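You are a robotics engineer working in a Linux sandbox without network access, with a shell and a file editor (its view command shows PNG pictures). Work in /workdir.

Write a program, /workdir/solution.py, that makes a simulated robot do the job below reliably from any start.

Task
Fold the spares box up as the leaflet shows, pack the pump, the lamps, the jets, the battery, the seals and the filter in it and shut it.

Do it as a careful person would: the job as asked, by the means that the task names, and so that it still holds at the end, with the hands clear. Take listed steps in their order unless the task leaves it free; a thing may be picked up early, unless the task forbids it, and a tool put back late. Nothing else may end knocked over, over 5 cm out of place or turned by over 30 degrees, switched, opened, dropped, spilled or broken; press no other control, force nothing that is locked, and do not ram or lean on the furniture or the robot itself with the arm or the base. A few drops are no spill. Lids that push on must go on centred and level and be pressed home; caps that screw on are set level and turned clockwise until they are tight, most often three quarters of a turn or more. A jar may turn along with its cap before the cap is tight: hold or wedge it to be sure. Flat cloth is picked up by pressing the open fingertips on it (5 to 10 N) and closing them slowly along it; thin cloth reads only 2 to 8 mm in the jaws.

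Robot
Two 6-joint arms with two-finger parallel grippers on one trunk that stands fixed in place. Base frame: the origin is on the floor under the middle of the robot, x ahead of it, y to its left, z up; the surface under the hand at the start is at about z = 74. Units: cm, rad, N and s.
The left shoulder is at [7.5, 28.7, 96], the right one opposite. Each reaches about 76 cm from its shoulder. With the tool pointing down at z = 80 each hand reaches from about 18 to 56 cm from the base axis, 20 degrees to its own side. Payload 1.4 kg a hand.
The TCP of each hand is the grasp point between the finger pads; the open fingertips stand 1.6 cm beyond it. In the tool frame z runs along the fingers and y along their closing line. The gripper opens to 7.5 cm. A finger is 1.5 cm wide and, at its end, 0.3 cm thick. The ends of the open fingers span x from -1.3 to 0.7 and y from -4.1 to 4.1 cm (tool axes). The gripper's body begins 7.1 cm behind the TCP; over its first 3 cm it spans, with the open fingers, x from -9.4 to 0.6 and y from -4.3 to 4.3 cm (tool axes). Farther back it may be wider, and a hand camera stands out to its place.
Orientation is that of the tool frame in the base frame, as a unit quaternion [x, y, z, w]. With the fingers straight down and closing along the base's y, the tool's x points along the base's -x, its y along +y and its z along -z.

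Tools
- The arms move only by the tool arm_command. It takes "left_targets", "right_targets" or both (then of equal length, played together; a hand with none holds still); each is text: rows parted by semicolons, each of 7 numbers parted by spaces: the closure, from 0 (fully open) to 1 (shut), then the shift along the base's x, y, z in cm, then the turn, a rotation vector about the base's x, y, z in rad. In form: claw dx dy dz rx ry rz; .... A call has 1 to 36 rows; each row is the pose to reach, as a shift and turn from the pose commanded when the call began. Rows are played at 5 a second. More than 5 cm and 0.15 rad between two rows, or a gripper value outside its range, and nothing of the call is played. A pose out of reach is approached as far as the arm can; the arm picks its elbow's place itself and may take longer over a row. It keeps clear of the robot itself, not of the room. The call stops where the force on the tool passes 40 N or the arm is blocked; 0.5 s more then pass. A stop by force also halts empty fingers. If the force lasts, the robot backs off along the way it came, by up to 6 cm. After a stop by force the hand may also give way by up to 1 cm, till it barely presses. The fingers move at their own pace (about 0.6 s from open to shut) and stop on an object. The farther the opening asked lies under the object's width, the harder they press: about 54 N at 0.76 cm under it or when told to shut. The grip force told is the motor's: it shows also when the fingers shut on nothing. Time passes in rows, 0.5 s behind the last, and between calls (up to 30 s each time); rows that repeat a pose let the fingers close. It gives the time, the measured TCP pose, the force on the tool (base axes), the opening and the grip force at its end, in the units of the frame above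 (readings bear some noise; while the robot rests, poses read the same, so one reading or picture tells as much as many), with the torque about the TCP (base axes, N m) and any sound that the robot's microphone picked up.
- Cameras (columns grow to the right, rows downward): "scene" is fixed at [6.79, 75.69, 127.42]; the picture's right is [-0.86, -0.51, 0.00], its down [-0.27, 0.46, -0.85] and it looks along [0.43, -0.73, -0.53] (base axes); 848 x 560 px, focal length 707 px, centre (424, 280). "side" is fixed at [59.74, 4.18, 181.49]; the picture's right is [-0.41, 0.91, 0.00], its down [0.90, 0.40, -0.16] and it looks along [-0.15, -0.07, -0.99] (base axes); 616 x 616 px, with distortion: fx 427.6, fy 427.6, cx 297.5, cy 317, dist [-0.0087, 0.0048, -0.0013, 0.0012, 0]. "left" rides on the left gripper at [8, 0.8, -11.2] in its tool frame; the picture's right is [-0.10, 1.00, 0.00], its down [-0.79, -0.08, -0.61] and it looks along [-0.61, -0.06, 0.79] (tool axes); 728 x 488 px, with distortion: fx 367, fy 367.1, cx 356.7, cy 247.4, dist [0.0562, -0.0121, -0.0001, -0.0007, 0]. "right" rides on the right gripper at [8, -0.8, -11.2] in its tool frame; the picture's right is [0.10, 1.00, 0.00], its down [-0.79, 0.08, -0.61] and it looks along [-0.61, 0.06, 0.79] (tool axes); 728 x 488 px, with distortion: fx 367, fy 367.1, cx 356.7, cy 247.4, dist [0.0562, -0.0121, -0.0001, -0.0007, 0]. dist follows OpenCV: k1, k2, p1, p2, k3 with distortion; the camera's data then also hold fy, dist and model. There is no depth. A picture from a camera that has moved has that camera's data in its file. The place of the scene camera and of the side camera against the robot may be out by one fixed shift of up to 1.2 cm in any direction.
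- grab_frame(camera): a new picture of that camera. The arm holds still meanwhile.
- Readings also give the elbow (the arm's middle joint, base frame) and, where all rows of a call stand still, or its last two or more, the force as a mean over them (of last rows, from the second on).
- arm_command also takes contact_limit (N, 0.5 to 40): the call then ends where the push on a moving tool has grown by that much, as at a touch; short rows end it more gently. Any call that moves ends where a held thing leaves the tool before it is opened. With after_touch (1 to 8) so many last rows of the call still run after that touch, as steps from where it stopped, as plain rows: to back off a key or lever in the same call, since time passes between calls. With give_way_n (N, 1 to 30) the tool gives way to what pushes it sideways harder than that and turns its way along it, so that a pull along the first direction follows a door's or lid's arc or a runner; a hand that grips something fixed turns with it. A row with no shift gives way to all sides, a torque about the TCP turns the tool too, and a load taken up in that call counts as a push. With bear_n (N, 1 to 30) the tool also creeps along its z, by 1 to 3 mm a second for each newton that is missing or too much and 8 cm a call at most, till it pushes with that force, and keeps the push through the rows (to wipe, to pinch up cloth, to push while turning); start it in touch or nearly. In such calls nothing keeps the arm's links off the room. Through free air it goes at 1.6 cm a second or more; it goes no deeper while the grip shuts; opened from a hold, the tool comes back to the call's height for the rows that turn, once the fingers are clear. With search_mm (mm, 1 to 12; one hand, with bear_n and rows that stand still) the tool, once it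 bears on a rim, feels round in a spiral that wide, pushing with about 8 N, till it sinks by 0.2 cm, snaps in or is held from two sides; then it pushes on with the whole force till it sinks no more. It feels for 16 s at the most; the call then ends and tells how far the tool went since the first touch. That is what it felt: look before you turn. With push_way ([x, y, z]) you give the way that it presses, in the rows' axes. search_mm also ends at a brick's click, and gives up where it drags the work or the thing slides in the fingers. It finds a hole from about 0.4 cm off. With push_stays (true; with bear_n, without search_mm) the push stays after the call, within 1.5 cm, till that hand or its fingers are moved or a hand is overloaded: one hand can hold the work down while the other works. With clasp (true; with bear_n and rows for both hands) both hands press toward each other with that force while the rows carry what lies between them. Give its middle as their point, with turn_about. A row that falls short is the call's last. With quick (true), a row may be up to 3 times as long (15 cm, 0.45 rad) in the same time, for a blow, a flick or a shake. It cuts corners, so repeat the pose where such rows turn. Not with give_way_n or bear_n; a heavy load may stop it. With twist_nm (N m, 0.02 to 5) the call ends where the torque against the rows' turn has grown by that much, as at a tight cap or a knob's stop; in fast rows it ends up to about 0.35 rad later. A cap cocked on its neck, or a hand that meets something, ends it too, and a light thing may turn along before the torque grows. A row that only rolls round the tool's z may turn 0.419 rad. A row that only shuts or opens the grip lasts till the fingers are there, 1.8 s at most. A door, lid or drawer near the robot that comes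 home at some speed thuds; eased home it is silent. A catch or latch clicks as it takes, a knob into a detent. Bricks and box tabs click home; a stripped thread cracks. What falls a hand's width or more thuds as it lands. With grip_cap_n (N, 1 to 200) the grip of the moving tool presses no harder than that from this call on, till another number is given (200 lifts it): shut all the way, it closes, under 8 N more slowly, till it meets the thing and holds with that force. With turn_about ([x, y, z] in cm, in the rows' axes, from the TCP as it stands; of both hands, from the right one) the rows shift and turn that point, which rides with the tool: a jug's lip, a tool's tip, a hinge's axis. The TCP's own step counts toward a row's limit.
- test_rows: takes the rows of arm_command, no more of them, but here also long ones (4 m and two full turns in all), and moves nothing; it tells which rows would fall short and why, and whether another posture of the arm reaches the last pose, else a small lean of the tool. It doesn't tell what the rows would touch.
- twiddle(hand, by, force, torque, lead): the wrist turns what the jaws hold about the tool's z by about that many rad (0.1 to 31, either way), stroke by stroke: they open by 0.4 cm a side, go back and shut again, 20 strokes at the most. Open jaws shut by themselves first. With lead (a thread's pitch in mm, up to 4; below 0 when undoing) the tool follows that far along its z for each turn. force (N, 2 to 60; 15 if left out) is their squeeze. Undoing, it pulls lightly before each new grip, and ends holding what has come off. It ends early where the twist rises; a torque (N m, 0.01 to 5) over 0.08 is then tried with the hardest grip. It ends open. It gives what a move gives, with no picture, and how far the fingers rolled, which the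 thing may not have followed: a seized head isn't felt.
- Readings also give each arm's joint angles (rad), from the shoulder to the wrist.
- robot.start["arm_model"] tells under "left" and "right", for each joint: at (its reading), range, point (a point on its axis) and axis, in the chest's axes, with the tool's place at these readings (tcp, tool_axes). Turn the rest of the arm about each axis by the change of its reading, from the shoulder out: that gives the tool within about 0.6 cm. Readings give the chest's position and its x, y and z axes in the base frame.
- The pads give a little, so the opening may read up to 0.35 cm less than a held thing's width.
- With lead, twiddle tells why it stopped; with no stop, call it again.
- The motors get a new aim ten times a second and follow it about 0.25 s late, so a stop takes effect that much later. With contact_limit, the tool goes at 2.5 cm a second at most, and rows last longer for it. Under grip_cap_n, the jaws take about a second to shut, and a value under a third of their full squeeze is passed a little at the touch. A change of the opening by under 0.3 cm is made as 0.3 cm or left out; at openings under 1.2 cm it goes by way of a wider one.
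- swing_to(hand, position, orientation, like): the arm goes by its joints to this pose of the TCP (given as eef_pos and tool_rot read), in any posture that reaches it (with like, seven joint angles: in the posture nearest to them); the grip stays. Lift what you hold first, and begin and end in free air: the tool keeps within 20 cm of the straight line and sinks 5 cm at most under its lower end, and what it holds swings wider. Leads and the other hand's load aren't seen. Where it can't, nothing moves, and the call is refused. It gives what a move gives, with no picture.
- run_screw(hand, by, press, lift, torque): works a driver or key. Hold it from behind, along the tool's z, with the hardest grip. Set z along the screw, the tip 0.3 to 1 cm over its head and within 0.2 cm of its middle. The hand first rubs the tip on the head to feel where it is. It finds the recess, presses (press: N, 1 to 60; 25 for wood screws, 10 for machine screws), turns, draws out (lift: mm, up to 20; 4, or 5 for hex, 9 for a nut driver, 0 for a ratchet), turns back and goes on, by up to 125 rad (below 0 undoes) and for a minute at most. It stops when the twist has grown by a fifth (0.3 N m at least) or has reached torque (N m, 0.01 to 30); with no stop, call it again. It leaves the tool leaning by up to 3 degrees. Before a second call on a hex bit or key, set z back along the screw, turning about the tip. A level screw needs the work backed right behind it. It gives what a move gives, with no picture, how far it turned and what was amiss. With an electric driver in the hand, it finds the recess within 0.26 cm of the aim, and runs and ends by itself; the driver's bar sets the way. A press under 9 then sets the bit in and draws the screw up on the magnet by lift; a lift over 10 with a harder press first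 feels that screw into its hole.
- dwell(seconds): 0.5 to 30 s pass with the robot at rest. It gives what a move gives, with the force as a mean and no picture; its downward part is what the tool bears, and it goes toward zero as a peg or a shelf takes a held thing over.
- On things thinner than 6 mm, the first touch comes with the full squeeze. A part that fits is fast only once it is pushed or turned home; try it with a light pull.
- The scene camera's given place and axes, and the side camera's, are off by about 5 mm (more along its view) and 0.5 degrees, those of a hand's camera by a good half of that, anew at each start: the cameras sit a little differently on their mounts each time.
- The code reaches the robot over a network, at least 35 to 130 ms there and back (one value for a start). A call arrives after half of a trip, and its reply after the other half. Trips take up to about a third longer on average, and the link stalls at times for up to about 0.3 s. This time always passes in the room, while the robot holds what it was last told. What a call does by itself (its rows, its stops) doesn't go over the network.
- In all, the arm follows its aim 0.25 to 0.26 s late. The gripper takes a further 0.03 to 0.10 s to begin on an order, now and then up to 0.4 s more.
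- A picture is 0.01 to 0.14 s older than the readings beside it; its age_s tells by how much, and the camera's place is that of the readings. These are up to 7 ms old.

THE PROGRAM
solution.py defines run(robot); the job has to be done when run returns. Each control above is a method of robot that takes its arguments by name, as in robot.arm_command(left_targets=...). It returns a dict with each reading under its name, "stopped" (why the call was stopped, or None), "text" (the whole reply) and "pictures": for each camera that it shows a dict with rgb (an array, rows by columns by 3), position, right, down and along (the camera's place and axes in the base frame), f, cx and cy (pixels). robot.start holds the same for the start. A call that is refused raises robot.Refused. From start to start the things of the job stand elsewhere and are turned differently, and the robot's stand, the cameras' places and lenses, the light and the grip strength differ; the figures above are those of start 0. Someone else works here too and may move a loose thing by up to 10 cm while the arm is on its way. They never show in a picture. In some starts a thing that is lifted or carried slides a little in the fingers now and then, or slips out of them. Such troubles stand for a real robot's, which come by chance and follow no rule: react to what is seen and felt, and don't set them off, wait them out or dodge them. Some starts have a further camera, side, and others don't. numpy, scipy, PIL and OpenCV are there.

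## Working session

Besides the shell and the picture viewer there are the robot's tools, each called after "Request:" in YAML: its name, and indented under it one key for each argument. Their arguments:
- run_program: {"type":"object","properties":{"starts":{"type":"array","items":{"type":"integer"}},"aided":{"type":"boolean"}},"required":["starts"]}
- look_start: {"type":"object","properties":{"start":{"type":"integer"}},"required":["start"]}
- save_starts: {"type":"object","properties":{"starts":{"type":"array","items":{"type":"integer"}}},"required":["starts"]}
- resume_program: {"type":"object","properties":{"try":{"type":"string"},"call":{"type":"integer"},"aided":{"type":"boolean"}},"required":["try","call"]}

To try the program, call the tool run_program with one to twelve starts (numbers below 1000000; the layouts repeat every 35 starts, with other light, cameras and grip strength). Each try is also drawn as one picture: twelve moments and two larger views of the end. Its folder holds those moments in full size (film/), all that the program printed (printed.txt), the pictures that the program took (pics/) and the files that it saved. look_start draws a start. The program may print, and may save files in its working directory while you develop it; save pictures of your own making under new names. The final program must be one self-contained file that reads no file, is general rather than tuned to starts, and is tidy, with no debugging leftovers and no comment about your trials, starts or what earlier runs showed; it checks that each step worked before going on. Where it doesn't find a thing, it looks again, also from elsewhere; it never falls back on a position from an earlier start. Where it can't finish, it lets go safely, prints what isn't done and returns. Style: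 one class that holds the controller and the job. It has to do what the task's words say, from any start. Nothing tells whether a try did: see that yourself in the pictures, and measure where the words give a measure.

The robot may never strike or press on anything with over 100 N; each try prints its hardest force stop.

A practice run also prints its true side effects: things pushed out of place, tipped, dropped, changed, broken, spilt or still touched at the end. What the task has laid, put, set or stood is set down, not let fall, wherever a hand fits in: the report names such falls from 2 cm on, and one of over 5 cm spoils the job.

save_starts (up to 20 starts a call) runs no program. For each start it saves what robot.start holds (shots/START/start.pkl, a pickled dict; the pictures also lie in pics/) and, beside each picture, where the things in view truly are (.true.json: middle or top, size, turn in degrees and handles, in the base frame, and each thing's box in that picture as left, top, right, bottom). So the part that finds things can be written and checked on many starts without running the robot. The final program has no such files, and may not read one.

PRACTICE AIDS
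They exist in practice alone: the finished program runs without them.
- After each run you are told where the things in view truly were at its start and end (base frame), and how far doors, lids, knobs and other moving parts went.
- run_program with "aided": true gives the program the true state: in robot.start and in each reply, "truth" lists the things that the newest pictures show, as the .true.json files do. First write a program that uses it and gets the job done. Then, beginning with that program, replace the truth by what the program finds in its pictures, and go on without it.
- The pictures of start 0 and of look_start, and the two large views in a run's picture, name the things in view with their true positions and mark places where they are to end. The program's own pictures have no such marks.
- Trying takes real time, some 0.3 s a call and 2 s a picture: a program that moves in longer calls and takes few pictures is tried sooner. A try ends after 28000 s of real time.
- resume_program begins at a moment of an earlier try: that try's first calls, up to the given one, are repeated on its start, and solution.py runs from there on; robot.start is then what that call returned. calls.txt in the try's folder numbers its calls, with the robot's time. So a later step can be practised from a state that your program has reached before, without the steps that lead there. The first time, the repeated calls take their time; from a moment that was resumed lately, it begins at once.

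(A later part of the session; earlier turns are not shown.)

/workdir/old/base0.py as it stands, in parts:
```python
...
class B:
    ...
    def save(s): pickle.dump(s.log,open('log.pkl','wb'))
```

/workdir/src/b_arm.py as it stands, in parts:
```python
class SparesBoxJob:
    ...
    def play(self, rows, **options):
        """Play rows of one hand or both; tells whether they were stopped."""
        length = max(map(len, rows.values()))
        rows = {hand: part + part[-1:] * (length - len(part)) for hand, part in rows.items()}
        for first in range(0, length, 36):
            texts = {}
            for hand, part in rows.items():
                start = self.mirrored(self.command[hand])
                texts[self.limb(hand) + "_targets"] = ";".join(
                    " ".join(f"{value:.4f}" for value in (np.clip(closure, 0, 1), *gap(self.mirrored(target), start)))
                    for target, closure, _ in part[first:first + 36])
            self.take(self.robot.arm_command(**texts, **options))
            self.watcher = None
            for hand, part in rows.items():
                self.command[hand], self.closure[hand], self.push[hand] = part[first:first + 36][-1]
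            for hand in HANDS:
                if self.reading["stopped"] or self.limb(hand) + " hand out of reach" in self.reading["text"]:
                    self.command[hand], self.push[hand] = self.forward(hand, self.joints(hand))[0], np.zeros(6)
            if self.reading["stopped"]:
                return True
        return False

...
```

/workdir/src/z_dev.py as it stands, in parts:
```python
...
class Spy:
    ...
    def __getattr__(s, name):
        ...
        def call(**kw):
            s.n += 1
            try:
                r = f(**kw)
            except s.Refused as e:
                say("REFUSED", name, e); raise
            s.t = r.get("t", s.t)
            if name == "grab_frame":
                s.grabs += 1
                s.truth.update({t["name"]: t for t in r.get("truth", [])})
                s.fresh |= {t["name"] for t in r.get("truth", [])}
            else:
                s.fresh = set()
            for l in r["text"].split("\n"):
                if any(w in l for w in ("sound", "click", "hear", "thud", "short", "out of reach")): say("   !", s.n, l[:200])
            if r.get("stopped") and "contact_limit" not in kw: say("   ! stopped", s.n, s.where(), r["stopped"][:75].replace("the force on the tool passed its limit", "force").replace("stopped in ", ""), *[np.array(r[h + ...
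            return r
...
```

```bash
cd /workdir; tail -48 runs/141_start176/calls.txt | tr '\n' ';' | sed 's/arm_command/A/g; s/grab_frame/G/g'; echo; python3 - <<'EOF'
from PIL import Image, ImageDraw
import glob,os
fs=sorted(glob.glob('runs/141_start176/pics/*_scene.png'),key=lambda f:int(os.path.basename(f).split('_')[0]))[-8:]
W,H=420,280
im=Image.new('RGB',(W*4,H*2))
for i,f in enumerate(fs):
    p=Image.open(f).convert('RGB'); w,h=p.size; p=p.crop((int(w*.2),int(h*.3),int(w*.8),int(h*.9))).resize((W,H)); ImageDraw.Draw(p).text((4,4),os.path.basename(f),fill=(255,0,0))
    im.paste(p,((i%4)*W,(i//4)*H))
im.save('tmp/m176.png')
EOF
sed -n 26,41p runs/142_start176/dbg.txt | cut -c1-170; grep -n "table" runs/142_start176/dbg.txt | head -3
```

```text
155 250.8 s dwell;156 255.0 s A;157 256.6 s dwell;158 256.6 s G;159 256.8 s G;160 260.8 s A;161 264.9 s A;162 264.9 s G;163 265.0 s G;164 266.6 s A;165 268.4 s A;166 269.6 s A;167 270.8 s A;168 271.9 s dwell;169 276.0 s A;170 279.1 s dwell;171 282.7 s A;172 282.8 s G;173 282.9 s G;174 284.2 s A;175 285.0 s A;176 287.3 s A;177 288.7 s A;178 290.0 s A;179 291.2 s dwell;180 295.8 s A;181 298.8 s dwell;182 302.5 s A;183 302.5 s G;184 302.6 s G;185 304.0 s A;186 306.4 s A;187 307.8 s A;188 309.7 s A;189 310.4 s dwell;190 312.4 s A;191 313.6 s dwell;192 316.4 s A;193 319.5 s dwell;194 322.3 s A;195 323.9 s dwell;196 324.0 s G;197 324.1 s G;198 328.9 s A;199 331.3 s A;200 331.4 s G;201 331.5 s G;202 334.7 s A;
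== 4 the left side call 141 t 226
 141 t=226 pry right S- near side
  143 look r (39.8,0.7,-4) sh 1.00,0.90/266 dr 0.1,-0.0,-0.1 err -0.1,0.4,0.2 S-=3(1) 
  153 look r (39.9,0.7,-4) sh 1.00,0.90/252 dr 0.1,0.0,-0.2 err -0.1,0.4,0.4 S-=19(19) 
 155 t=252 pry right S- near side
  163 look r (39.9,0.7,-4) sh 1.00,0.88/243 dr 0.0,0.0,-0.1 err -0.1,0.4,0.3 S-=36(36) 
 165 t=271 pry right S- near side
   ! stopped 167 land<pry<raise_flap row 6 (right hand): force at 40 [ 0.93  0.56  2.06  0.36  1.48 -0.59]
   ! stopped 169 pry<raise_flap<attempt row 4 (right hand): force at 40 [ 0.91  0.57  2.04  0.38  1.49 -0.6 ]
  173 look r (39.7,0.8,-4) sh 0.95,0.88/235 dr 0.1,0.0,-0.1 err -0.1,0.5,0.3 S-=68(68) 
 176 t=293 bend right S-
  182 look r (39.4,0.6,-4) sh 0.96,0.90/267 dr 0.2,-0.0,-0.1 err -0.2,0.5,0.6 S-=84(84) F-=-9(-1) B-=-9(-1) 
 184 t=313 bend right S-
  190 look r (39.3,0.6,-5) sh 0.98,0.90/265 dr 0.1,-0.0,-0.1 err -0.1,0.5,-0.1 S-=85(86) F-=-9(-2) B-=-9(-3) 
== 5 end call 192 t 333
3:  table [ 22.5 -63.2  59.6] mirror 1 box [43.61 -1.27] -2.45
5:== 1 making room on the table call 48 t 48
```

View /workdir/tmp/m176.png

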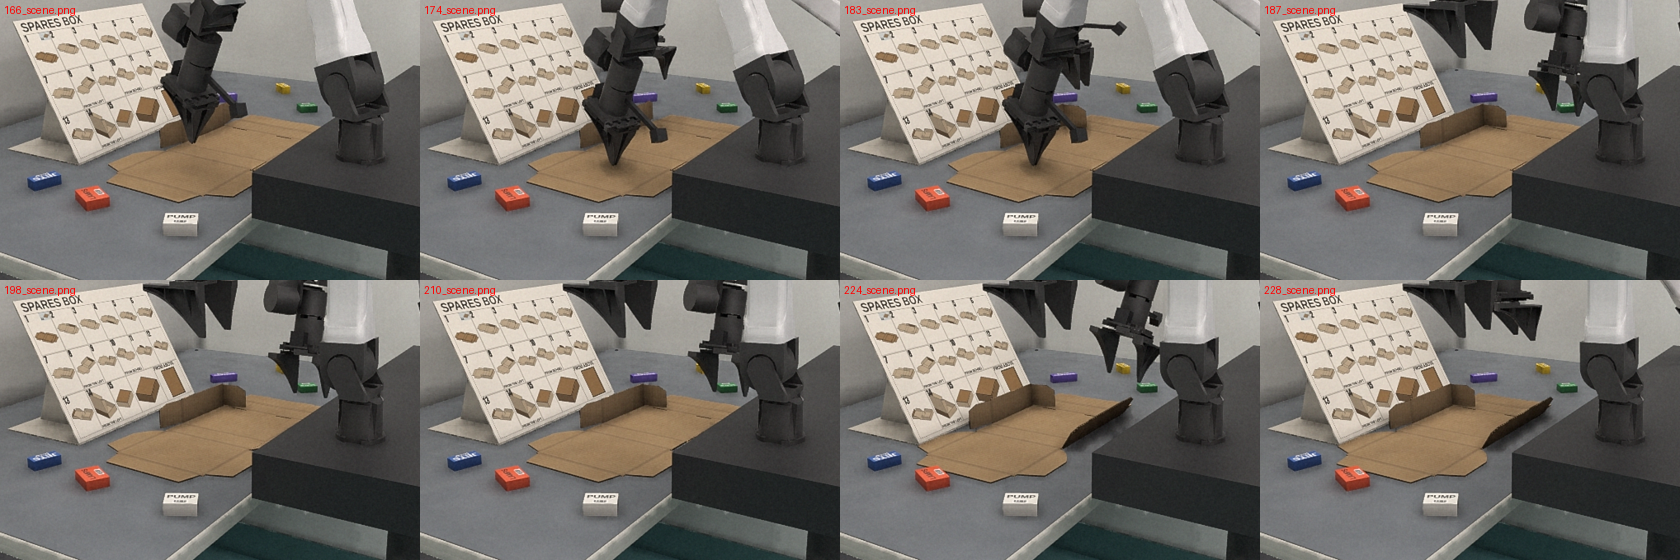

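Request:
run_program:
  starts: [211,246,213,215,218,221,222,190,196,201,206,207]

```text
start 211: the program ran to its end; ended at 1086 s after 679 calls; force stops 1, the hardest at 40 N; side effects: none; picture: runs/143_start211/film.png
truly, at the start (base frame, cm): spares box middle [43.8, -1.6, 74.1], turned -2.0 degrees; pump middle [28.2, 37.2, 75.0], turned -70.0 degrees; spares box inside top [43.8, -1.4, 74.3], turned -2.0 degrees; lamps middle [46.8, 40.8, 74.8], turned -29.0 degrees; jets middle [59.1, 39.3, 74.9], turned 72.0 degrees; battery middle [61.9, -29.0, 75.0], turned 51.0 degrees; seals middle [38.8, -30.8, 74.8], turned 42.0 degrees; filter middle [52.6, -46.6, 75.0], turned -42.0 degrees; spares box left lid wing middle [32.9, 20.3, 74.1], turned to 0.0 degrees (shut 90.0, open 0.0); spares box left back ear middle [31.4, 9.7, 74.1], turned to 0.0 degrees (shut 90.0, open 0.0); spares box lid middle [44.6, 19.5, 74.1], turned to 0.0 degrees (shut 90.0, open 0.0); spares box back wall middle [44.2, 9.2, 74.1], turned to -0.0 degrees (shut 90.0, open 0.0); spares box lid flap middle [45.0, 29.4, 74.1], turned to 0.0 degrees (shut 90.0, open 0.0); spares box left side middle [31.0, -1.1, 74.1], turned to 0.0 degrees (shut 90.0, open 0.0); spares box right lid wing middle [56.4, 19.4, 74.1], turned to 0.0 degrees (shut 90.0, open 0.0); spares box right back ear middle [57.0, 8.6, 74.1], turned to 0.0 degrees (shut 90.0, open 0.0)
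truly, at the end (base frame, cm): spares box middle [39.3, -1.5, 74.1], turned -5.0 degrees; pump middle [34.6, 3.2, 75.3], turned 175.0 degrees; spares box inside top [39.3, -1.3, 74.3], turned -5.0 degrees; lamps middle [40.7, 2.1, 75.1], turned -94.0 degrees; jets middle [45.8, 2.5, 75.2], turned -94.0 degrees; battery middle [34.1, -2.6, 75.3], turned 85.0 degrees; seals middle [39.7, -4.7, 75.1], turned 85.0 degrees; spares box wall top middle [38.6, -9.3, 79.5], turned to 90.1 degrees (shut 90.0, open 0.0); spares box left front ear middle [31.4, -8.7, 76.8], turned to 89.6 degrees (shut 90.0, open 0.0); spares box front wall middle [38.6, -9.7, 76.8], turned to 89.5 degrees (shut 90.0, open 0.0); spares box left back ear middle [32.7, 6.9, 76.8], turned to 89.5 degrees (shut 90.0, open 0.0); spares box inner wall middle [38.7, -8.9, 76.8], turned to 89.2 degrees (shut 90.0, open 0.0); spares box lid flap middle [38.7, -8.5, 76.6], turned to 85.0 degrees (shut 90.0, open 0.0); spares box back wall middle [39.9, 6.7, 76.8], turned to 87.7 degrees (shut 90.0, open 0.0); spares box right front ear middle [45.8, -9.9, 76.8], turned to 89.6 degrees (shut 90.0, open 0.0); spares box right back ear middle [47.1, 5.7, 76.8], turned to 89.5 degrees (shut 90.0, open 0.0)
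truly, parts that move: spares box left lid wing turns from 90 (shut) to 0 (open) degrees: 0 at the start, 0 to 148.6 on the way, 88.1 at the end; spares box left back ear turns from 90 (shut) to 0 (open) degrees: 0 at the start, -13.1 to 151.5 on the way, 89.5 at the end; spares box lid turns from 90 (shut) to 0 (open) degrees: 0 at the start, -0.8 to 94.8 on the way, 94.7 at the end; spares box back wall turns from 90 (shut) to 0 (open) degrees: -0 at the start, -2.4 to 90.5 on the way, 87.7 at the end; spares box lid flap turns from 90 (shut) to 0 (open) degrees: 0 at the start, -0.1 to 123.2 on the way, 85 at the end; spares box left side turns from 90 (shut) to 0 (open) degrees: 0 at the start, 0 to 142.2 on the way, 89.7 at the end; spares box right lid wing turns from 90 (shut) to 0 (open) degrees: 0 at the start, 0 to 149.6 on the way, 88.2 at the end; spares box right back ear turns from 90 (shut) to 0 (open) degrees: 0 at the start, -27.8 to 152.9 on the way, 89.5 at the end
Once more, since the box doesn't stay in its place.
The box is folded, packed and shut.

start 246: the program ran to its end; ended at 1118 s after 671 calls; force stops 0; side effects: none; picture: runs/143_start246/film.png
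truly, at the start (base frame, cm): spares box middle [43.8, -1.6, 74.1], turned -2.0 degrees; pump middle [28.2, 37.2, 75.0], turned -70.0 degrees; spares box inside top [43.8, -1.4, 74.3], turned -2.0 degrees; lamps middle [46.8, 40.8, 74.8], turned -29.0 degrees; jets middle [59.1, 39.3, 74.9], turned 72.0 degrees; battery middle [61.9, -29.0, 75.0], turned 51.0 degrees; seals middle [38.8, -30.8, 74.8], turned 42.0 degrees; filter middle [52.6, -46.6, 75.0], turned -42.0 degrees; spares box lid flap middle [45.0, 29.4, 74.1], turned to 0.0 degrees (shut 90.0, open 0.0); spares box left lid wing middle [32.9, 20.3, 74.1], turned to 0.0 degrees (shut 90.0, open 0.0); spares box lid middle [44.6, 19.5, 74.1], turned to 0.0 degrees (shut 90.0, open 0.0); spares box inner wall middle [43.1, -18.3, 74.1], turned to -0.0 degrees (shut 90.0, open 0.0); spares box left front ear middle [30.6, -11.8, 74.1], turned to -0.0 degrees (shut 90.0, open 0.0); spares box wall top middle [43.2, -15.4, 74.1], turned to -0.0 degrees (shut 90.0, open 0.0)
truly, at the end (base frame, cm): spares box middle [39.2, -0.1, 74.1], turned -5.0 degrees; pump middle [35.0, 4.9, 75.3], turned -5.0 degrees; spares box inside top [39.2, 0.1, 74.3], turned -5.0 degrees; lamps middle [40.9, 3.8, 75.1], turned -95.0 degrees; jets middle [45.9, 3.3, 75.2], turned -95.0 degrees; battery middle [33.7, -1.8, 75.3], turned 86.0 degrees; seals middle [39.0, -4.2, 75.1], turned 85.0 degrees; filter middle [44.7, -3.3, 75.3], turned 84.0 degrees; spares box wall top middle [38.5, -7.9, 79.5], turned to 85.4 degrees (shut 90.0, open 0.0); spares box left back ear middle [32.7, 8.4, 76.8], turned to 89.5 degrees (shut 90.0, open 0.0); spares box left front ear middle [31.3, -7.2, 76.8], turned to 89.6 degrees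 (shut 90.0, open 0.0); spares box front wall middle [38.5, -8.2, 76.8], turned to 89.5 degrees (shut 90.0, open 0.0); spares box inner wall middle [38.5, -7.5, 76.9], turned to 93.8 degrees (shut 90.0, open 0.0); spares box back wall middle [39.9, 8.2, 76.8], turned to 87.8 degrees (shut 90.0, open 0.0); spares box lid flap middle [38.6, -7.0, 76.6], turned to 85.1 degrees (shut 90.0, open 0.0); spares box left lid wing middle [29.5, 1.3, 77.1], turned to 88.1 degrees (shut 90.0, open 0.0)
truly, parts that move: spares box lid flap turns from 90 (shut) to 0 (open) degrees: 0 at the start, -0.1 to 124.3 on the way, 85.1 at the end; spares box left lid wing turns from 90 (shut) to 0 (open) degrees: 0 at the start, 0 to 149.6 on the way, 88.1 at the end; spares box lid turns from 90 (shut) to 0 (open) degrees: 0 at the start, -0.6 to 94.8 on the way, 94.7 at the end; spares box inner wall turns from 90 (shut) to 0 (open) degrees: -0 at the start, -0.1 to 109.3 on the way, 93.8 at the end; spares box left front ear turns from 90 (shut) to 0 (open) degrees: -0 at the start, -17.8 to 152.1 on the way, 89.6 at the end; spares box wall top turns from 90 (shut) to 0 (open) degrees: -0 at the start, -0.1 to 97.3 on the way, 85.4 at the end; spares box left back ear turns from 90 (shut) to 0 (open) degrees: 0 at the start, -18.1 to 152.1 on the way, 89.5 at the end; spares box front wall turns from 90 (shut) to 0 (open) degrees: -0 at the start, -0 to 90.6 on the way, 89.5 at the end
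The box is folded, packed and shut.

start 213: the program ran to its end; ended at 1193 s after 715 calls; force stops 1, the hardest at 40 N; side effects: none; picture: runs/143_start213/film.png
truly, at the start (base frame, cm): spares box middle [43.2, 12.3, 74.1], turned 1.0 degrees; pump middle [71.0, 42.9, 75.0], turned -44.0 degrees; spares box inside top [43.2, 12.5, 74.3], turned 1.0 degrees; lamps middle [43.8, 57.4, 74.8], turned 38.0 degrees; jets middle [60.2, 52.0, 74.9], turned -36.0 degrees; battery middle [39.5, -32.0, 75.0], turned 125.0 degrees; seals middle [36.9, -20.9, 74.8], turned 42.0 degrees; filter middle [50.5, -15.8, 75.0], turned -66.0 degrees; spares box left lid wing middle [31.0, 33.5, 74.1], turned to 0.0 degrees (shut 90.0, open 0.0); spares box lid middle [42.8, 33.4, 74.1], turned to 0.0 degrees (shut 90.0, open 0.0); spares box lid flap middle [42.6, 43.3, 74.1], turned to 0.0 degrees (shut 90.0, open 0.0); spares box left back ear middle [30.2, 22.8, 74.1], turned to 0.0 degrees (shut 90.0, open 0.0); spares box back wall middle [43.0, 23.1, 74.1], turned to -0.0 degrees (shut 90.0, open 0.0); spares box right lid wing middle [54.5, 34.0, 74.1], turned to 0.0 degrees (shut 90.0, open 0.0); spares box right back ear middle [55.8, 23.3, 74.1], turned to 0.0 degrees (shut 90.0, open 0.0); spares box left side middle [30.4, 12.1, 74.1], turned to 0.0 degrees (shut 90.0, open 0.0)
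truly, at the end (base frame, cm): spares box middle [39.6, -0.5, 74.1], turned -4.0 degrees; pump middle [33.5, 5.4, 75.3], turned 176.0 degrees; spares box inside top [39.6, -0.3, 74.3], turned -4.0 degrees; lamps middle [40.9, 2.7, 75.1], turned -94.0 degrees; jets middle [46.1, 2.6, 75.2], turned -94.0 degrees; battery middle [34.1, -3.1, 75.3], turned -93.0 degrees; seals middle [39.8, -4.6, 75.1], turned 84.0 degrees; filter middle [45.3, -4.3, 75.3], turned -94.0 degrees; spares box wall top middle [39.1, -8.3, 79.5], turned to 85.5 degrees (shut 90.0, open 0.0); spares box left back ear middle [32.9, 7.8, 76.8], turned to 89.5 degrees (shut 90.0, open 0.0); spares box left front ear middle [31.9, -7.9, 76.8], turned to 89.6 degrees (shut 90.0, open 0.0); spares box front wall middle [39.1, -8.7, 76.8], turned to 89.5 degrees (shut 90.0, open 0.0); spares box back wall middle [40.1, 7.7, 76.8], turned to 87.7 degrees (shut 90.0, open 0.0); spares box inner wall middle [39.1, -8.0, 76.9], turned to 93.7 degrees (shut 90.0, open 0.0); spares box lid flap middle [39.1, -7.5, 76.6], turned to 85.1 degrees (shut 90.0, open 0.0); spares box right back ear middle [47.3, 6.9, 76.8], turned to 89.5 degrees (shut 90.0, open 0.0)
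truly, parts that move: spares box left lid wing turns from 90 (shut) to 0 (open) degrees: 0 at the start, 0 to 147.7 on the way, 88.1 at the end; spares box lid turns from 90 (shut) to 0 (open) degrees: 0 at the start, -1.4 to 94.7 on the way, 94.7 at the end; spares box lid flap turns from 90 (shut) to 0 (open) degrees: 0 at the start, 0 to 121.1 on the way, 85.1 at the end; spares box left back ear turns from 90 (shut) to 0 (open) degrees: 0 at the start, -14.2 to 152.4 on the way, 89.5 at the end; spares box back wall turns from 90 (shut) to 0 (open) degrees: -0 at the start, -2.9 to 90.5 on the way, 87.7 at the end; spares box right lid wing turns from 90 (shut) to 0 (open) degrees: 0 at the start, 0 to 150.2 on the way, 89 at the end; spares box right back ear turns from 90 (shut) to 0 (open) degrees: 0 at the start, -26.5 to 152.4 on the way, 89.5 at the end; spares box left side turns from 90 (shut) to 0 (open) degrees: 0 at the start, 0 to 142.8 on the way, 89.7 at the end
The box is folded, packed and shut.

start 215: the program ran to its end; ended at 1117 s after 676 calls; force stops 1, the hardest at 40 N; side effects: none; picture: runs/143_start215/film.png
truly, at the start (base frame, cm): spares box middle [53.3, 1.2, 74.1], turned 17.0 degrees; pump middle [41.5, 40.4, 75.0], turned -34.0 degrees; spares box inside top [53.2, 1.4, 74.3], turned 17.0 degrees; lamps middle [68.2, 32.3, 74.8], turned -108.0 degrees; jets middle [29.6, 23.7, 74.9], turned -93.0 degrees; battery middle [57.2, -28.2, 75.0], turned 148.0 degrees; seals middle [53.6, -40.5, 74.8], turned -74.0 degrees; filter middle [70.4, -23.6, 75.0], turned -177.0 degrees; spares box left lid wing middle [35.8, 18.3, 74.1], turned to 0.0 degrees (shut 90.0, open 0.0); spares box left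 back ear middle [37.9, 7.8, 74.1], turned to 0.0 degrees (shut 90.0, open 0.0); spares box lid middle [47.1, 21.4, 74.1], turned to 0.0 degrees (shut 90.0, open 0.0); spares box lid flap middle [44.2, 30.9, 74.1], turned to 0.0 degrees (shut 90.0, open 0.0); spares box back wall middle [50.1, 11.6, 74.1], turned to -0.0 degrees (shut 90.0, open 0.0); spares box left side middle [41.0, -2.5, 74.1], turned to 0.0 degrees (shut 90.0, open 0.0); spares box right lid wing middle [58.3, 25.2, 74.1], turned to 0.0 degrees (shut 90.0, open 0.0); spares box right back ear middle [62.4, 15.2, 74.1], turned to 0.0 degrees (shut 90.0, open 0.0)
truly, at the end (base frame, cm): spares box middle [38.6, -1.2, 74.1], turned -4.0 degrees; pump middle [32.8, 4.5, 75.3], turned -3.0 degrees; spares box inside top [38.6, -1.0, 74.3], turned -4.0 degrees; lamps middle [40.8, 2.4, 75.1], turned -95.0 degrees; jets middle [44.5, 1.2, 75.2], turned 86.0 degrees; battery middle [33.0, -2.8, 75.3], turned -94.0 degrees; seals middle [38.8, -4.3, 75.1], turned -93.0 degrees; filter middle [44.3, -4.2, 75.3], turned -94.0 degrees; spares box wall top middle [38.1, -9.0, 79.5], turned to 83.3 degrees (shut 90.0, open 0.0); spares box left front ear middle [30.9, -8.6, 76.8], turned to 89.6 degrees (shut 90.0, open 0.0); spares box front wall middle [38.1, -9.4, 76.8], turned to 89.5 degrees (shut 90.0, open 0.0); spares box inner wall middle [38.1, -8.7, 76.9], turned to 95.8 degrees (shut 90.0, open 0.0); spares box left back ear middle [31.9, 7.1, 76.8], turned to 89.5 degrees (shut 90.0, open 0.0); spares box lid flap middle [38.1, -8.2, 76.6], turned to 85.1 degrees (shut 90.0, open 0.0); spares box back wall middle [39.1, 7.0, 76.8], turned to 87.7 degrees (shut 90.0, open 0.0); spares box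 right front ear middle [45.3, -9.5, 76.8], turned to 89.6 degrees (shut 90.0, open 0.0)
truly, parts that move: spares box left lid wing turns from 90 (shut) to 0 (open) degrees: 0 at the start, 0 to 146.7 on the way, 88.1 at the end; spares box left back ear turns from 90 (shut) to 0 (open) degrees: 0 at the start, -19 to 151.5 on the way, 89.5 at the end; spares box lid turns from 90 (shut) to 0 (open) degrees: 0 at the start, -1.3 to 94.7 on the way, 94.7 at the end; spares box lid flap turns from 90 (shut) to 0 (open) degrees: 0 at the start, -0.1 to 126.4 on the way, 85.1 at the end; spares box back wall turns from 90 (shut) to 0 (open) degrees: -0 at the start, -2.1 to 90.5 on the way, 87.7 at the end; spares box left side turns from 90 (shut) to 0 (open) degrees: 0 at the start, 0 to 144.5 on the way, 89.7 at the end; spares box right lid wing turns from 90 (shut) to 0 (open) degrees: 0 at the start, 0 to 151.3 on the way, 88.5 at the end; spares box right back ear turns from 90 (shut) to 0 (open) degrees: 0 at the start, -27.8 to 152.4 on the way, 89.5 at the end
The box is folded, packed and shut.

start 218: the program ran to its end; ended at 1501 s after 920 calls; force stops 3, the hardest at 40 N; side effects: none; picture: runs/143_start218/film.png
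truly, at the start (base frame, cm): spares box middle [45.0, -8.5, 74.1], turned 45.0 degrees; pump middle [35.8, 27.3, 75.0], turned -117.0 degrees; spares box inside top [44.9, -8.4, 74.3], turned 45.0 degrees; lamps middle [57.7, 23.5, 74.8], turned 148.0 degrees; jets middle [55.0, 43.0, 74.9], turned 149.0 degrees; battery middle [36.5, -42.8, 75.0], turned 2.0 degrees; seals middle [36.7, -34.8, 74.8], turned -116.0 degrees; filter middle [51.2, -32.6, 75.0], turned 167.0 degrees; spares box left front ear middle [43.6, -25.2, 74.1], turned to -0.0 degrees (shut 90.0, open 0.0); spares box left side middle [35.9, -17.6, 74.1], turned to 0.0 degrees (shut 90.0, open 0.0); spares box right lid wing middle [38.1, 14.9, 74.1], turned to 0.0 degrees (shut 90.0, open 0.0); spares box lid flap middle [23.0, 13.3, 74.1], turned to 0.0 degrees (shut 90.0, open 0.0)
truly, at the end (base frame, cm): spares box middle [39.5, -0.8, 74.1], turned -5.0 degrees; pump middle [35.3, 3.9, 75.3], turned 176.0 degrees; spares box inside top [39.5, -0.7, 74.3], turned -5.0 degrees; lamps middle [41.4, 3.0, 75.1], turned 85.0 degrees; jets middle [45.8, 2.1, 75.2], turned 85.0 degrees; battery middle [34.0, -3.1, 75.3], turned 85.0 degrees; seals middle [39.9, -4.2, 75.1], turned -95.0 degrees; filter middle [45.1, -5.0, 75.3], turned -94.0 degrees; spares box left back ear middle [32.9, 7.6, 76.8], turned to 89.5 degrees (shut 90.0, open 0.0); spares box wall top middle [38.9, -8.7, 79.5], turned to 83.9 degrees (shut 90.0, open 0.0); spares box left front ear middle [31.7, -8.1, 76.8], turned to 89.6 degrees (shut 90.0, open 0.0); spares box back wall middle [40.2, 7.4, 76.8], turned to 87.7 degrees (shut 90.0, open 0.0); spares box front wall middle [38.8, -9.0, 76.8], turned to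 89.5 degrees (shut 90.0, open 0.0); spares box inner wall middle [38.9, -8.3, 76.9], turned to 95.3 degrees (shut 90.0, open 0.0); spares box lid flap middle [38.9, -7.8, 76.6], turned to 85.1 degrees (shut 90.0, open 0.0); spares box right front ear middle [46.0, -9.2, 76.8], turned to 89.6 degrees (shut 90.0, open 0.0)
truly, parts that move: spares box left front ear turns from 90 (shut) to 0 (open) degrees: -0 at the start, -19.6 to 152.2 on the way, 89.6 at the end; spares box left side turns from 90 (shut) to 0 (open) degrees: 0 at the start, 0 to 144.8 on the way, 89.7 at the end; spares box right lid wing turns from 90 (shut) to 0 (open) degrees: 0 at the start, 0 to 149.8 on the way, 88.3 at the end; spares box lid flap turns from 90 (shut) to 0 (open) degrees: 0 at the start, 0 to 118.8 on the way, 85.1 at the end; spares box left back ear turns from 90 (shut) to 0 (open) degrees: 0 at the start, -19.8 to 152.9 on the way, 89.5 at the end; spares box lid turns from 90 (shut) to 0 (open) degrees: -0 at the start, -0.7 to 94.7 on the way, 94.7 at the end; spares box front wall turns from 90 (shut) to 0 (open) degrees: -0 at the start, -0 to 90.4 on the way, 89.5 at the end; spares box wall top turns from 90 (shut) to 0 (open) degrees: -0 at the start, -0 to 96.7 on the way, 83.9 at the end
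Once more, since a side doesn't stay up.
The box is folded, packed and shut.

start 221: the program ran to its end; ended at 1256 s after 757 calls; force stops 4, the hardest at 40 N; side effects: none; picture: runs/143_start221/film.png
truly, at the start (base frame, cm): spares box middle [29.1, -7.5, 74.1], turned 7.0 degrees; pump middle [45.1, 24.3, 75.0], turned -166.0 degrees; spares box inside top [29.1, -7.3, 74.3], turned 7.0 degrees; lamps middle [22.7, 38.8, 74.8], turned 55.0 degrees; jets middle [58.3, 34.9, 74.9], turned 174.0 degrees; battery middle [51.0, -43.9, 75.0], turned 166.0 degrees; seals middle [43.0, -37.2, 74.8], turned 58.0 degrees; filter middle [36.9, -30.6, 75.0], turned 169.0 degrees; spares box front wall middle [30.4, -18.3, 74.1], turned to -0.0 degrees (shut 90.0, open 0.0); spares box wall top middle [30.7, -21.2, 74.1], turned to -0.0 degrees (shut 90.0, open 0.0); spares box right front ear middle [43.1, -16.7, 74.1], turned to -0.0 degrees (shut 90.0, open 0.0); spares box inner wall middle [31.1, -24.1, 74.1], turned to -0.0 degrees (shut 90.0, open 0.0); spares box right side middle [41.9, -6.0, 74.1], turned to 0.0 degrees (shut 90.0, open 0.0); spares box left front ear middle [17.7, -19.6, 74.1], turned to -0.0 degrees (shut 90.0, open 0.0); spares box left side middle [16.4, -9.0, 74.1], turned to 0.0 degrees (shut 90.0, open 0.0); spares box back wall middle [27.9, 3.3, 74.1], turned to -0.0 degrees (shut 90.0, open 0.0)
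truly, at the end (base frame, cm): spares box middle [39.6, -0.6, 74.1], turned -5.0 degrees; pump middle [35.5, 3.9, 75.3], turned 175.0 degrees; spares box inside top [39.7, -0.4, 74.3], turned -5.0 degrees; lamps middle [41.0, 3.5, 75.1], turned -94.0 degrees; jets middle [45.4, 3.0, 75.2], turned 86.0 degrees; filter middle [45.1, -4.5, 75.3], turned -95.0 degrees; spares box wall top middle [39.0, -8.4, 79.5], turned to 85.8 degrees (shut 90.0, open 0.0); spares box left back ear middle [33.1, 7.8, 76.8], turned to 89.5 degrees (shut 90.0, open 0.0); spares box left front ear middle [31.8, -7.8, 76.8], turned to 89.6 degrees (shut 90.0, open 0.0); spares box front wall middle [39.0, -8.8, 76.8], turned to 89.5 degrees (shut 90.0, open 0.0); spares box inner wall middle [39.0, -8.0, 76.9], turned to 93.5 degrees (shut 90.0, open 0.0); spares box back wall middle [40.3, 7.6, 76.8], turned to 87.7 degrees (shut 90.0, open 0.0); spares box lid flap middle [39.1, -7.6, 76.6], turned to 85.1 degrees (shut 90.0, open 0.0); spares box right front ear middle [46.2, -9.0, 76.8], turned to 89.6 degrees (shut 90.0, open 0.0); spares box right back ear middle [47.5, 6.6, 76.8], turned to 89.5 degrees (shut 90.0, open 0.0); spares box left lid wing middle [29.9, 0.7, 77.1], turned to 88.1 degrees (shut 90.0, open 0.0)
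truly, parts that move: spares box front wall turns from 90 (shut) to 0 (open) degrees: -0 at the start, -0 to 90.5 on the way, 89.5 at the end; spares box wall top turns from 90 (shut) to 0 (open) degrees: -0 at the start, -0 to 97.3 on the way, 85.8 at the end; spares box right front ear turns from 90 (shut) to 0 (open) degrees: -0 at the start, -27.8 to 151.6 on the way, 89.6 at the end; spares box inner wall turns from 90 (shut) to 0 (open) degrees: -0 at the start, -0 to 110.1 on the way, 93.5 at the end; spares box right side turns from 90 (shut) to 0 (open) degrees: 0 at the start, 0 to 148.2 on the way, 90.7 at the end; spares box left front ear turns from 90 (shut) to 0 (open) degrees: -0 at the start, -18.2 to 152.2 on the way, 89.6 at the end; spares box left side turns from 90 (shut) to 0 (open) degrees: 0 at the start, 0 to 144.2 on the way, 89.7 at the end; spares box back wall turns from 90 (shut) to 0 (open) degrees: -0 at the start, -2.7 to 90.5 on the way, 87.7 at the end
The box is folded, packed and shut.

start 222: the program ran to its end; ended at 1218 s after 730 calls; force stops 2, the hardest at 40 N; side effects: none; picture: runs/143_start222/film.png
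truly, at the start (base frame, cm): spares box middle [49.8, 10.9, 74.1], turned 146.0 degrees; pump middle [32.4, 30.5, 75.0], turned -161.0 degrees; spares box inside top [49.7, 10.8, 74.3], turned 146.0 degrees; lamps middle [43.4, 38.9, 74.8], turned 114.0 degrees; jets middle [58.9, 39.9, 74.9], turned -109.0 degrees; battery middle [30.3, -27.4, 75.0], turned 12.0 degrees; seals middle [52.3, -27.1, 74.8], turned -141.0 degrees; filter middle [68.6, -27.1, 75.0], turned -96.0 degrees; spares box lid flap middle [32.4, -14.7, 74.1], turned to 0.0 degrees (shut 90.0, open 0.0); spares box lid middle [37.9, -6.5, 74.1], turned to 0.0 degrees (shut 90.0, open 0.0); spares box right lid wing middle [28.0, -0.2, 74.1], turned to 0.0 degrees (shut 90.0, open 0.0); spares box left lid wing middle [47.4, -13.4, 74.1], turned to 0.0 degrees (shut 90.0, open 0.0); spares box back wall middle [43.7, 2.0, 74.1], turned to -0.0 degrees (shut 90.0, open 0.0); spares box right back ear middle [33.1, 9.2, 74.1], turned to 0.0 degrees (shut 90.0, open 0.0); spares box left back ear middle [54.3, -5.1, 74.1], turned to 0.0 degrees (shut 90.0, open 0.0); spares box right side middle [39.2, 18.1, 74.1], turned to 0.0 degrees (shut 90.0, open 0.0)
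truly, at the end (base frame, cm): spares box middle [39.7, 0.2, 74.1], turned -174.0 degrees; pump middle [34.2, 3.2, 75.3], turned -174.0 degrees; spares box inside top [39.7, 0.0, 74.3], turned -174.0 degrees; lamps middle [40.1, 3.0, 75.1], turned 96.0 degrees; jets middle [45.0, 4.1, 75.2], turned -84.0 degrees; battery middle [35.1, -3.4, 75.3], turned 95.0 degrees; seals middle [40.7, -3.7, 75.1], turned 95.0 degrees; filter middle [46.4, -3.3, 75.3], turned 96.0 degrees; spares box wall top middle [38.9, 8.0, 79.5], turned to 81.3 degrees (shut 90.0, open 0.0); spares box right back ear middle [33.3, -8.4, 76.8], turned to 89.5 degrees (shut 90.0, open 0.0); spares box right front ear middle [31.7, 7.3, 76.8], turned to 89.6 degrees (shut 90.0, open 0.0); spares box front wall middle [38.9, 8.3, 76.8], turned to 89.5 degrees (shut 90.0, open 0.0); spares box inner wall middle [38.9, 7.6, 76.9], turned to 97.9 degrees (shut 90.0, open 0.0); spares box lid flap middle [39.0, 7.1, 76.6], turned to 85.1 degrees (shut 90.0, open 0.0); spares box back wall middle [40.5, -8.1, 76.8], turned to 87.7 degrees (shut 90.0, open 0.0); spares box left front ear middle [46.1, 8.7, 76.8], turned to 89.6 degrees (shut 90.0, open 0.0)
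truly, parts that move: spares box lid flap turns from 90 (shut) to 0 (open) degrees: 0 at the start, -0.1 to 119.5 on the way, 85.1 at the end; spares box lid turns from 90 (shut) to 0 (open) degrees: 0 at the start, -0.4 to 94.7 on the way, 94.7 at the end; spares box right lid wing turns from 90 (shut) to 0 (open) degrees: 0 at the start, 0 to 148 on the way, 88.1 at the end; spares box left lid wing turns from 90 (shut) to 0 (open) degrees: 0 at the start, 0 to 150.3 on the way, 88.1 at the end; spares box back wall turns from 90 (shut) to 0 (open) degrees: -0 at the start, -1.6 to 90.5 on the way, 87.7 at the end; spares box right back ear turns from 90 (shut) to 0 (open) degrees: 0 at the start, -17.9 to 152.4 on the way, 89.5 at the end; spares box left back ear turns from 90 (shut) to 0 (open) degrees: 0 at the start, -26.5 to 152.4 on the way, 89.5 at the end; spares box right side turns from 90 (shut) to 0 (open) degrees: 0 at the start, 0 to 144.1 on the way, 89.7 at the end
The box is folded, packed and shut.

start 190: the program ran to its end; ended at 1260 s after 744 calls; force stops 0; side effects: none; picture: runs/143_start190/film.png
truly, at the start (base frame, cm): spares box middle [36.3, -16.5, 74.1], turned -2.0 degrees; pump middle [34.2, 37.2, 75.0], turned -132.0 degrees; spares box inside top [36.3, -16.4, 74.3], turned -2.0 degrees; lamps middle [24.3, 40.3, 74.8], turned 9.0 degrees; jets middle [31.0, 23.4, 74.9], turned 63.0 degrees; battery middle [23.9, -46.6, 75.0], turned -16.0 degrees; seals middle [22.5, -38.4, 74.8], turned -88.0 degrees; filter middle [39.3, -45.5, 75.0], turned -149.0 degrees; spares box front wall middle [35.8, -27.3, 74.1], turned to -0.0 degrees (shut 90.0, open 0.0); spares box wall top middle [35.7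, -30.3, 74.1], turned to -0.0 degrees (shut 90.0, open 0.0); spares box left side middle [23.5, -16.0, 74.1], turned to 0.0 degrees (shut 90.0, open 0.0); spares box left front ear middle [23.0, -26.7, 74.1], turned to -0.0 degrees (shut 90.0, open 0.0); spares box inner wall middle [35.6, -33.3, 74.1], turned to -0.0 degrees (shut 90.0, open 0.0); spares box back wall middle [36.7, -5.7, 74.1], turned to -0.0 degrees (shut 90.0, open 0.0); spares box right side middle [49.1, -17.1, 74.1], turned to 0.0 degrees (shut 90.0, open 0.0); spares box right front ear middle [48.6, -27.8, 74.1], turned to -0.0 degrees (shut 90.0, open 0.0)
truly, at the end (base frame, cm): spares box middle [39.3, -0.7, 74.1], turned -4.0 degrees; spares box inside top [39.3, -0.5, 74.3], turned -4.0 degrees; spares box wall top middle [38.8, -8.5, 79.5], turned to 84.0 degrees (shut 90.0, open 0.0); spares box front wall middle [38.7, -8.8, 76.8], turned to 89.5 degrees (shut 90.0, open 0.0); spares box inner wall middle [38.8, -8.1, 76.9], turned to 95.2 degrees (shut 90.0, open 0.0); spares box back wall middle [39.8, 7.6, 76.8], turned to 87.7 degrees (shut 90.0, open 0.0); spares box lid flap middle [38.8, -7.6, 76.6], turned to 85.1 degrees (shut 90.0, open 0.0); spares box left lid wing middle [29.6, 0.5, 77.1], turned to 88.1 degrees (shut 90.0, open 0.0); spares box lid middle [39.3, 0.1, 79.1], turned to 94.7 degrees (shut 90.0, open 0.0); spares box left side middle [29.1, 0.0, 76.8], turned to 89.7 degrees (shut 90.0, open 0.0); spares box right side middle [49.4, -1.3, 76.8], turned to 89.7 degrees (shut 90.0, open 0.0); spares box right lid wing middle [49.0, -0.8, 77.1], turned to 89.3 degrees (shut 90.0, open 0.0)
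truly, parts that move: spares box front wall turns from 90 (shut) to 0 (open) degrees: -0 at the start, -0 to 90.5 on the way, 89.5 at the end; spares box wall top turns from 90 (shut) to 0 (open) degrees: -0 at the start, -0.3 to 97.4 on the way, 84 at the end; spares box left side turns from 90 (shut) to 0 (open) degrees: 0 at the start, 0 to 144.7 on the way, 89.7 at the end; spares box left front ear turns from 90 (shut) to 0 (open) degrees: -0 at the start, -19.4 to 151.7 on the way, 89.6 at the end; spares box inner wall turns from 90 (shut) to 0 (open) degrees: -0 at the start, -0.4 to 109.3 on the way, 95.2 at the end; spares box back wall turns from 90 (shut) to 0 (open) degrees: -0 at the start, -2.1 to 90.5 on the way, 87.7 at the end; spares box right side turns from 90 (shut) to 0 (open) degrees: 0 at the start, 0 to 146 on the way, 89.7 at the end; spares box right front ear turns from 90 (shut) to 0 (open) degrees: -0 at the start, -22.5 to 152.5 on the way, 89.6 at the end
The box is folded, packed and shut.

start 196: the program ran to its end; ended at 1420 s after 908 calls; force stops 1, the hardest at 40 N; side effects: none; picture: runs/143_start196/film.png
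truly, at the start (base frame, cm): spares box middle [50.1, 5.8, 74.1], turned 32.0 degrees; pump middle [56.8, 52.5, 75.0], turned 44.0 degrees; spares box inside top [50.0, 5.9, 74.3], turned 32.0 degrees; lamps middle [46.1, 55.1, 74.8], turned -157.0 degrees; jets middle [64.9, 43.3, 74.9], turned -146.0 degrees; battery middle [74.1, -18.4, 75.0], turned -34.0 degrees; seals middle [50.4, -24.4, 74.8], turned -28.0 degrees; filter middle [71.6, 4.3, 75.0], turned -101.0 degrees; spares box left side middle [39.3, -1.1, 74.1], turned to 0.0 degrees (shut 90.0, open 0.0); spares box left front ear middle [45.1, -10.2, 74.1], turned to -0.0 degrees (shut 90.0, open 0.0); spares box left back ear middle [33.6, 8.0, 74.1], turned to 0.0 degrees (shut 90.0, open 0.0); spares box left lid wing middle [28.7, 17.6, 74.1], turned to 0.0 degrees (shut 90.0, open 0.0); spares box lid middle [38.8, 23.6, 74.1], turned to -0.0 degrees (shut 90.0, open 0.0); spares box lid flap middle [33.5, 31.9, 74.1], turned to 0.0 degrees (shut 90.0, open 0.0); spares box back wall middle [44.3, 14.9, 74.1], turned to -0.0 degrees (shut 90.0, open 0.0); spares box front wall middle [55.9, -3.4, 74.1], turned to -0.0 degrees (shut 90.0, open 0.0)
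truly, at the end (base frame, cm): spares box middle [40.8, -0.5, 74.1], turned -4.0 degrees; pump middle [36.8, 4.6, 75.3], turned 176.0 degrees; spares box inside top [40.8, -0.4, 74.3], turned -4.0 degrees; lamps middle [42.7, 2.7, 75.1], turned 86.0 degrees; jets middle [47.7, 2.5, 75.2], turned 86.0 degrees; battery middle [35.3, -2.5, 75.3], turned 87.0 degrees; seals middle [41.1, -3.6, 75.1], turned 85.0 degrees; filter middle [46.4, -3.9, 75.3], turned 87.0 degrees; spares box wall top middle [40.2, -8.4, 79.5], turned to 87.8 degrees (shut 90.0, open 0.0); spares box left front ear middle [33.0, -7.8, 76.8], turned to 89.6 degrees (shut 90.0, open 0.0); spares box left back ear middle [34.1, 7.8, 76.8], turned to 89.5 degrees (shut 90.0, open 0.0); spares box front wall middle [40.2, -8.7, 76.8], turned to 89.5 degrees (shut 90.0, open 0.0); spares box inner wall middle [40.2, -8.0, 76.9], turned to 91.4 degrees (shut 90.0, open 0.0); spares box back wall middle [41.4, 7.7, 76.8], turned to 87.7 degrees (shut 90.0, open 0.0); spares box lid flap middle [40.3, -7.5, 76.6], turned to 85.0 degrees (shut 90.0, open 0.0); spares box right front ear middle [47.4, -8.9, 76.8], turned to 89.6 degrees (shut 90.0, open 0.0)
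truly, parts that move: spares box left side turns from 90 (shut) to 0 (open) degrees: 0 at the start, 0 to 142.6 on the way, 90 at the end; spares box left front ear turns from 90 (shut) to 0 (open) degrees: -0 at the start, -13.6 to 152.4 on the way, 89.6 at the end; spares box left back ear turns from 90 (shut) to 0 (open) degrees: 0 at the start, -13.8 to 152.3 on the way, 89.5 at the end; spares box left lid wing turns from 90 (shut) to 0 (open) degrees: 0 at the start, 0 to 149.3 on the way, 88.1 at the end; spares box lid turns from 90 (shut) to 0 (open) degrees: -0 at the start, -0.4 to 94.7 on the way, 94.7 at the end; spares box lid flap turns from 90 (shut) to 0 (open) degrees: 0 at the start, 0 to 108.5 on the way, 85 at the end; spares box back wall turns from 90 (shut) to 0 (open) degrees: -0 at the start, -1.2 to 90.5 on the way, 87.7 at the end; spares box front wall turns from 90 (shut) to 0 (open) degrees: -0 at the start, -0 to 90.5 on the way, 89.5 at the end
Once more, since the box doesn't stay in its place.
The box is folded, packed and shut.

start 201: the program ran to its end; ended at 1264 s after 746 calls; force stops 0; side effects: none; picture: runs/143_start201/film.png
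truly, at the start (base frame, cm): spares box middle [48.6, 8.1, 74.1], turned 19.0 degrees; pump middle [35.2, 44.8, 75.0], turned -179.0 degrees; spares box inside top [48.6, 8.2, 74.3], turned 19.0 degrees; lamps middle [49.9, 57.3, 74.8], turned -158.0 degrees; jets middle [64.3, 27.3, 74.9], turned -107.0 degrees; battery middle [62.1, -19.9, 75.0], turned 135.0 degrees; seals middle [41.1, -30.2, 74.8], turned -55.0 degrees; filter middle [67.6, -28.0, 75.0], turned -3.0 degrees; spares box lid flap middle [38.3, 37.3, 74.1], turned to 0.0 degrees (shut 90.0, open 0.0); spares box left lid wing middle [30.4, 24.4, 74.1], turned to 0.0 degrees (shut 90.0, open 0.0); spares box lid middle [41.6, 28.0, 74.1], turned to -0.0 degrees (shut 90.0, open 0.0); spares box right lid wing middle [52.5, 32.2, 74.1], turned to 0.0 degrees (shut 90.0, open 0.0); spares box left back ear middle [33.0, 13.9, 74.1], turned to 0.0 degrees (shut 90.0, open 0.0)
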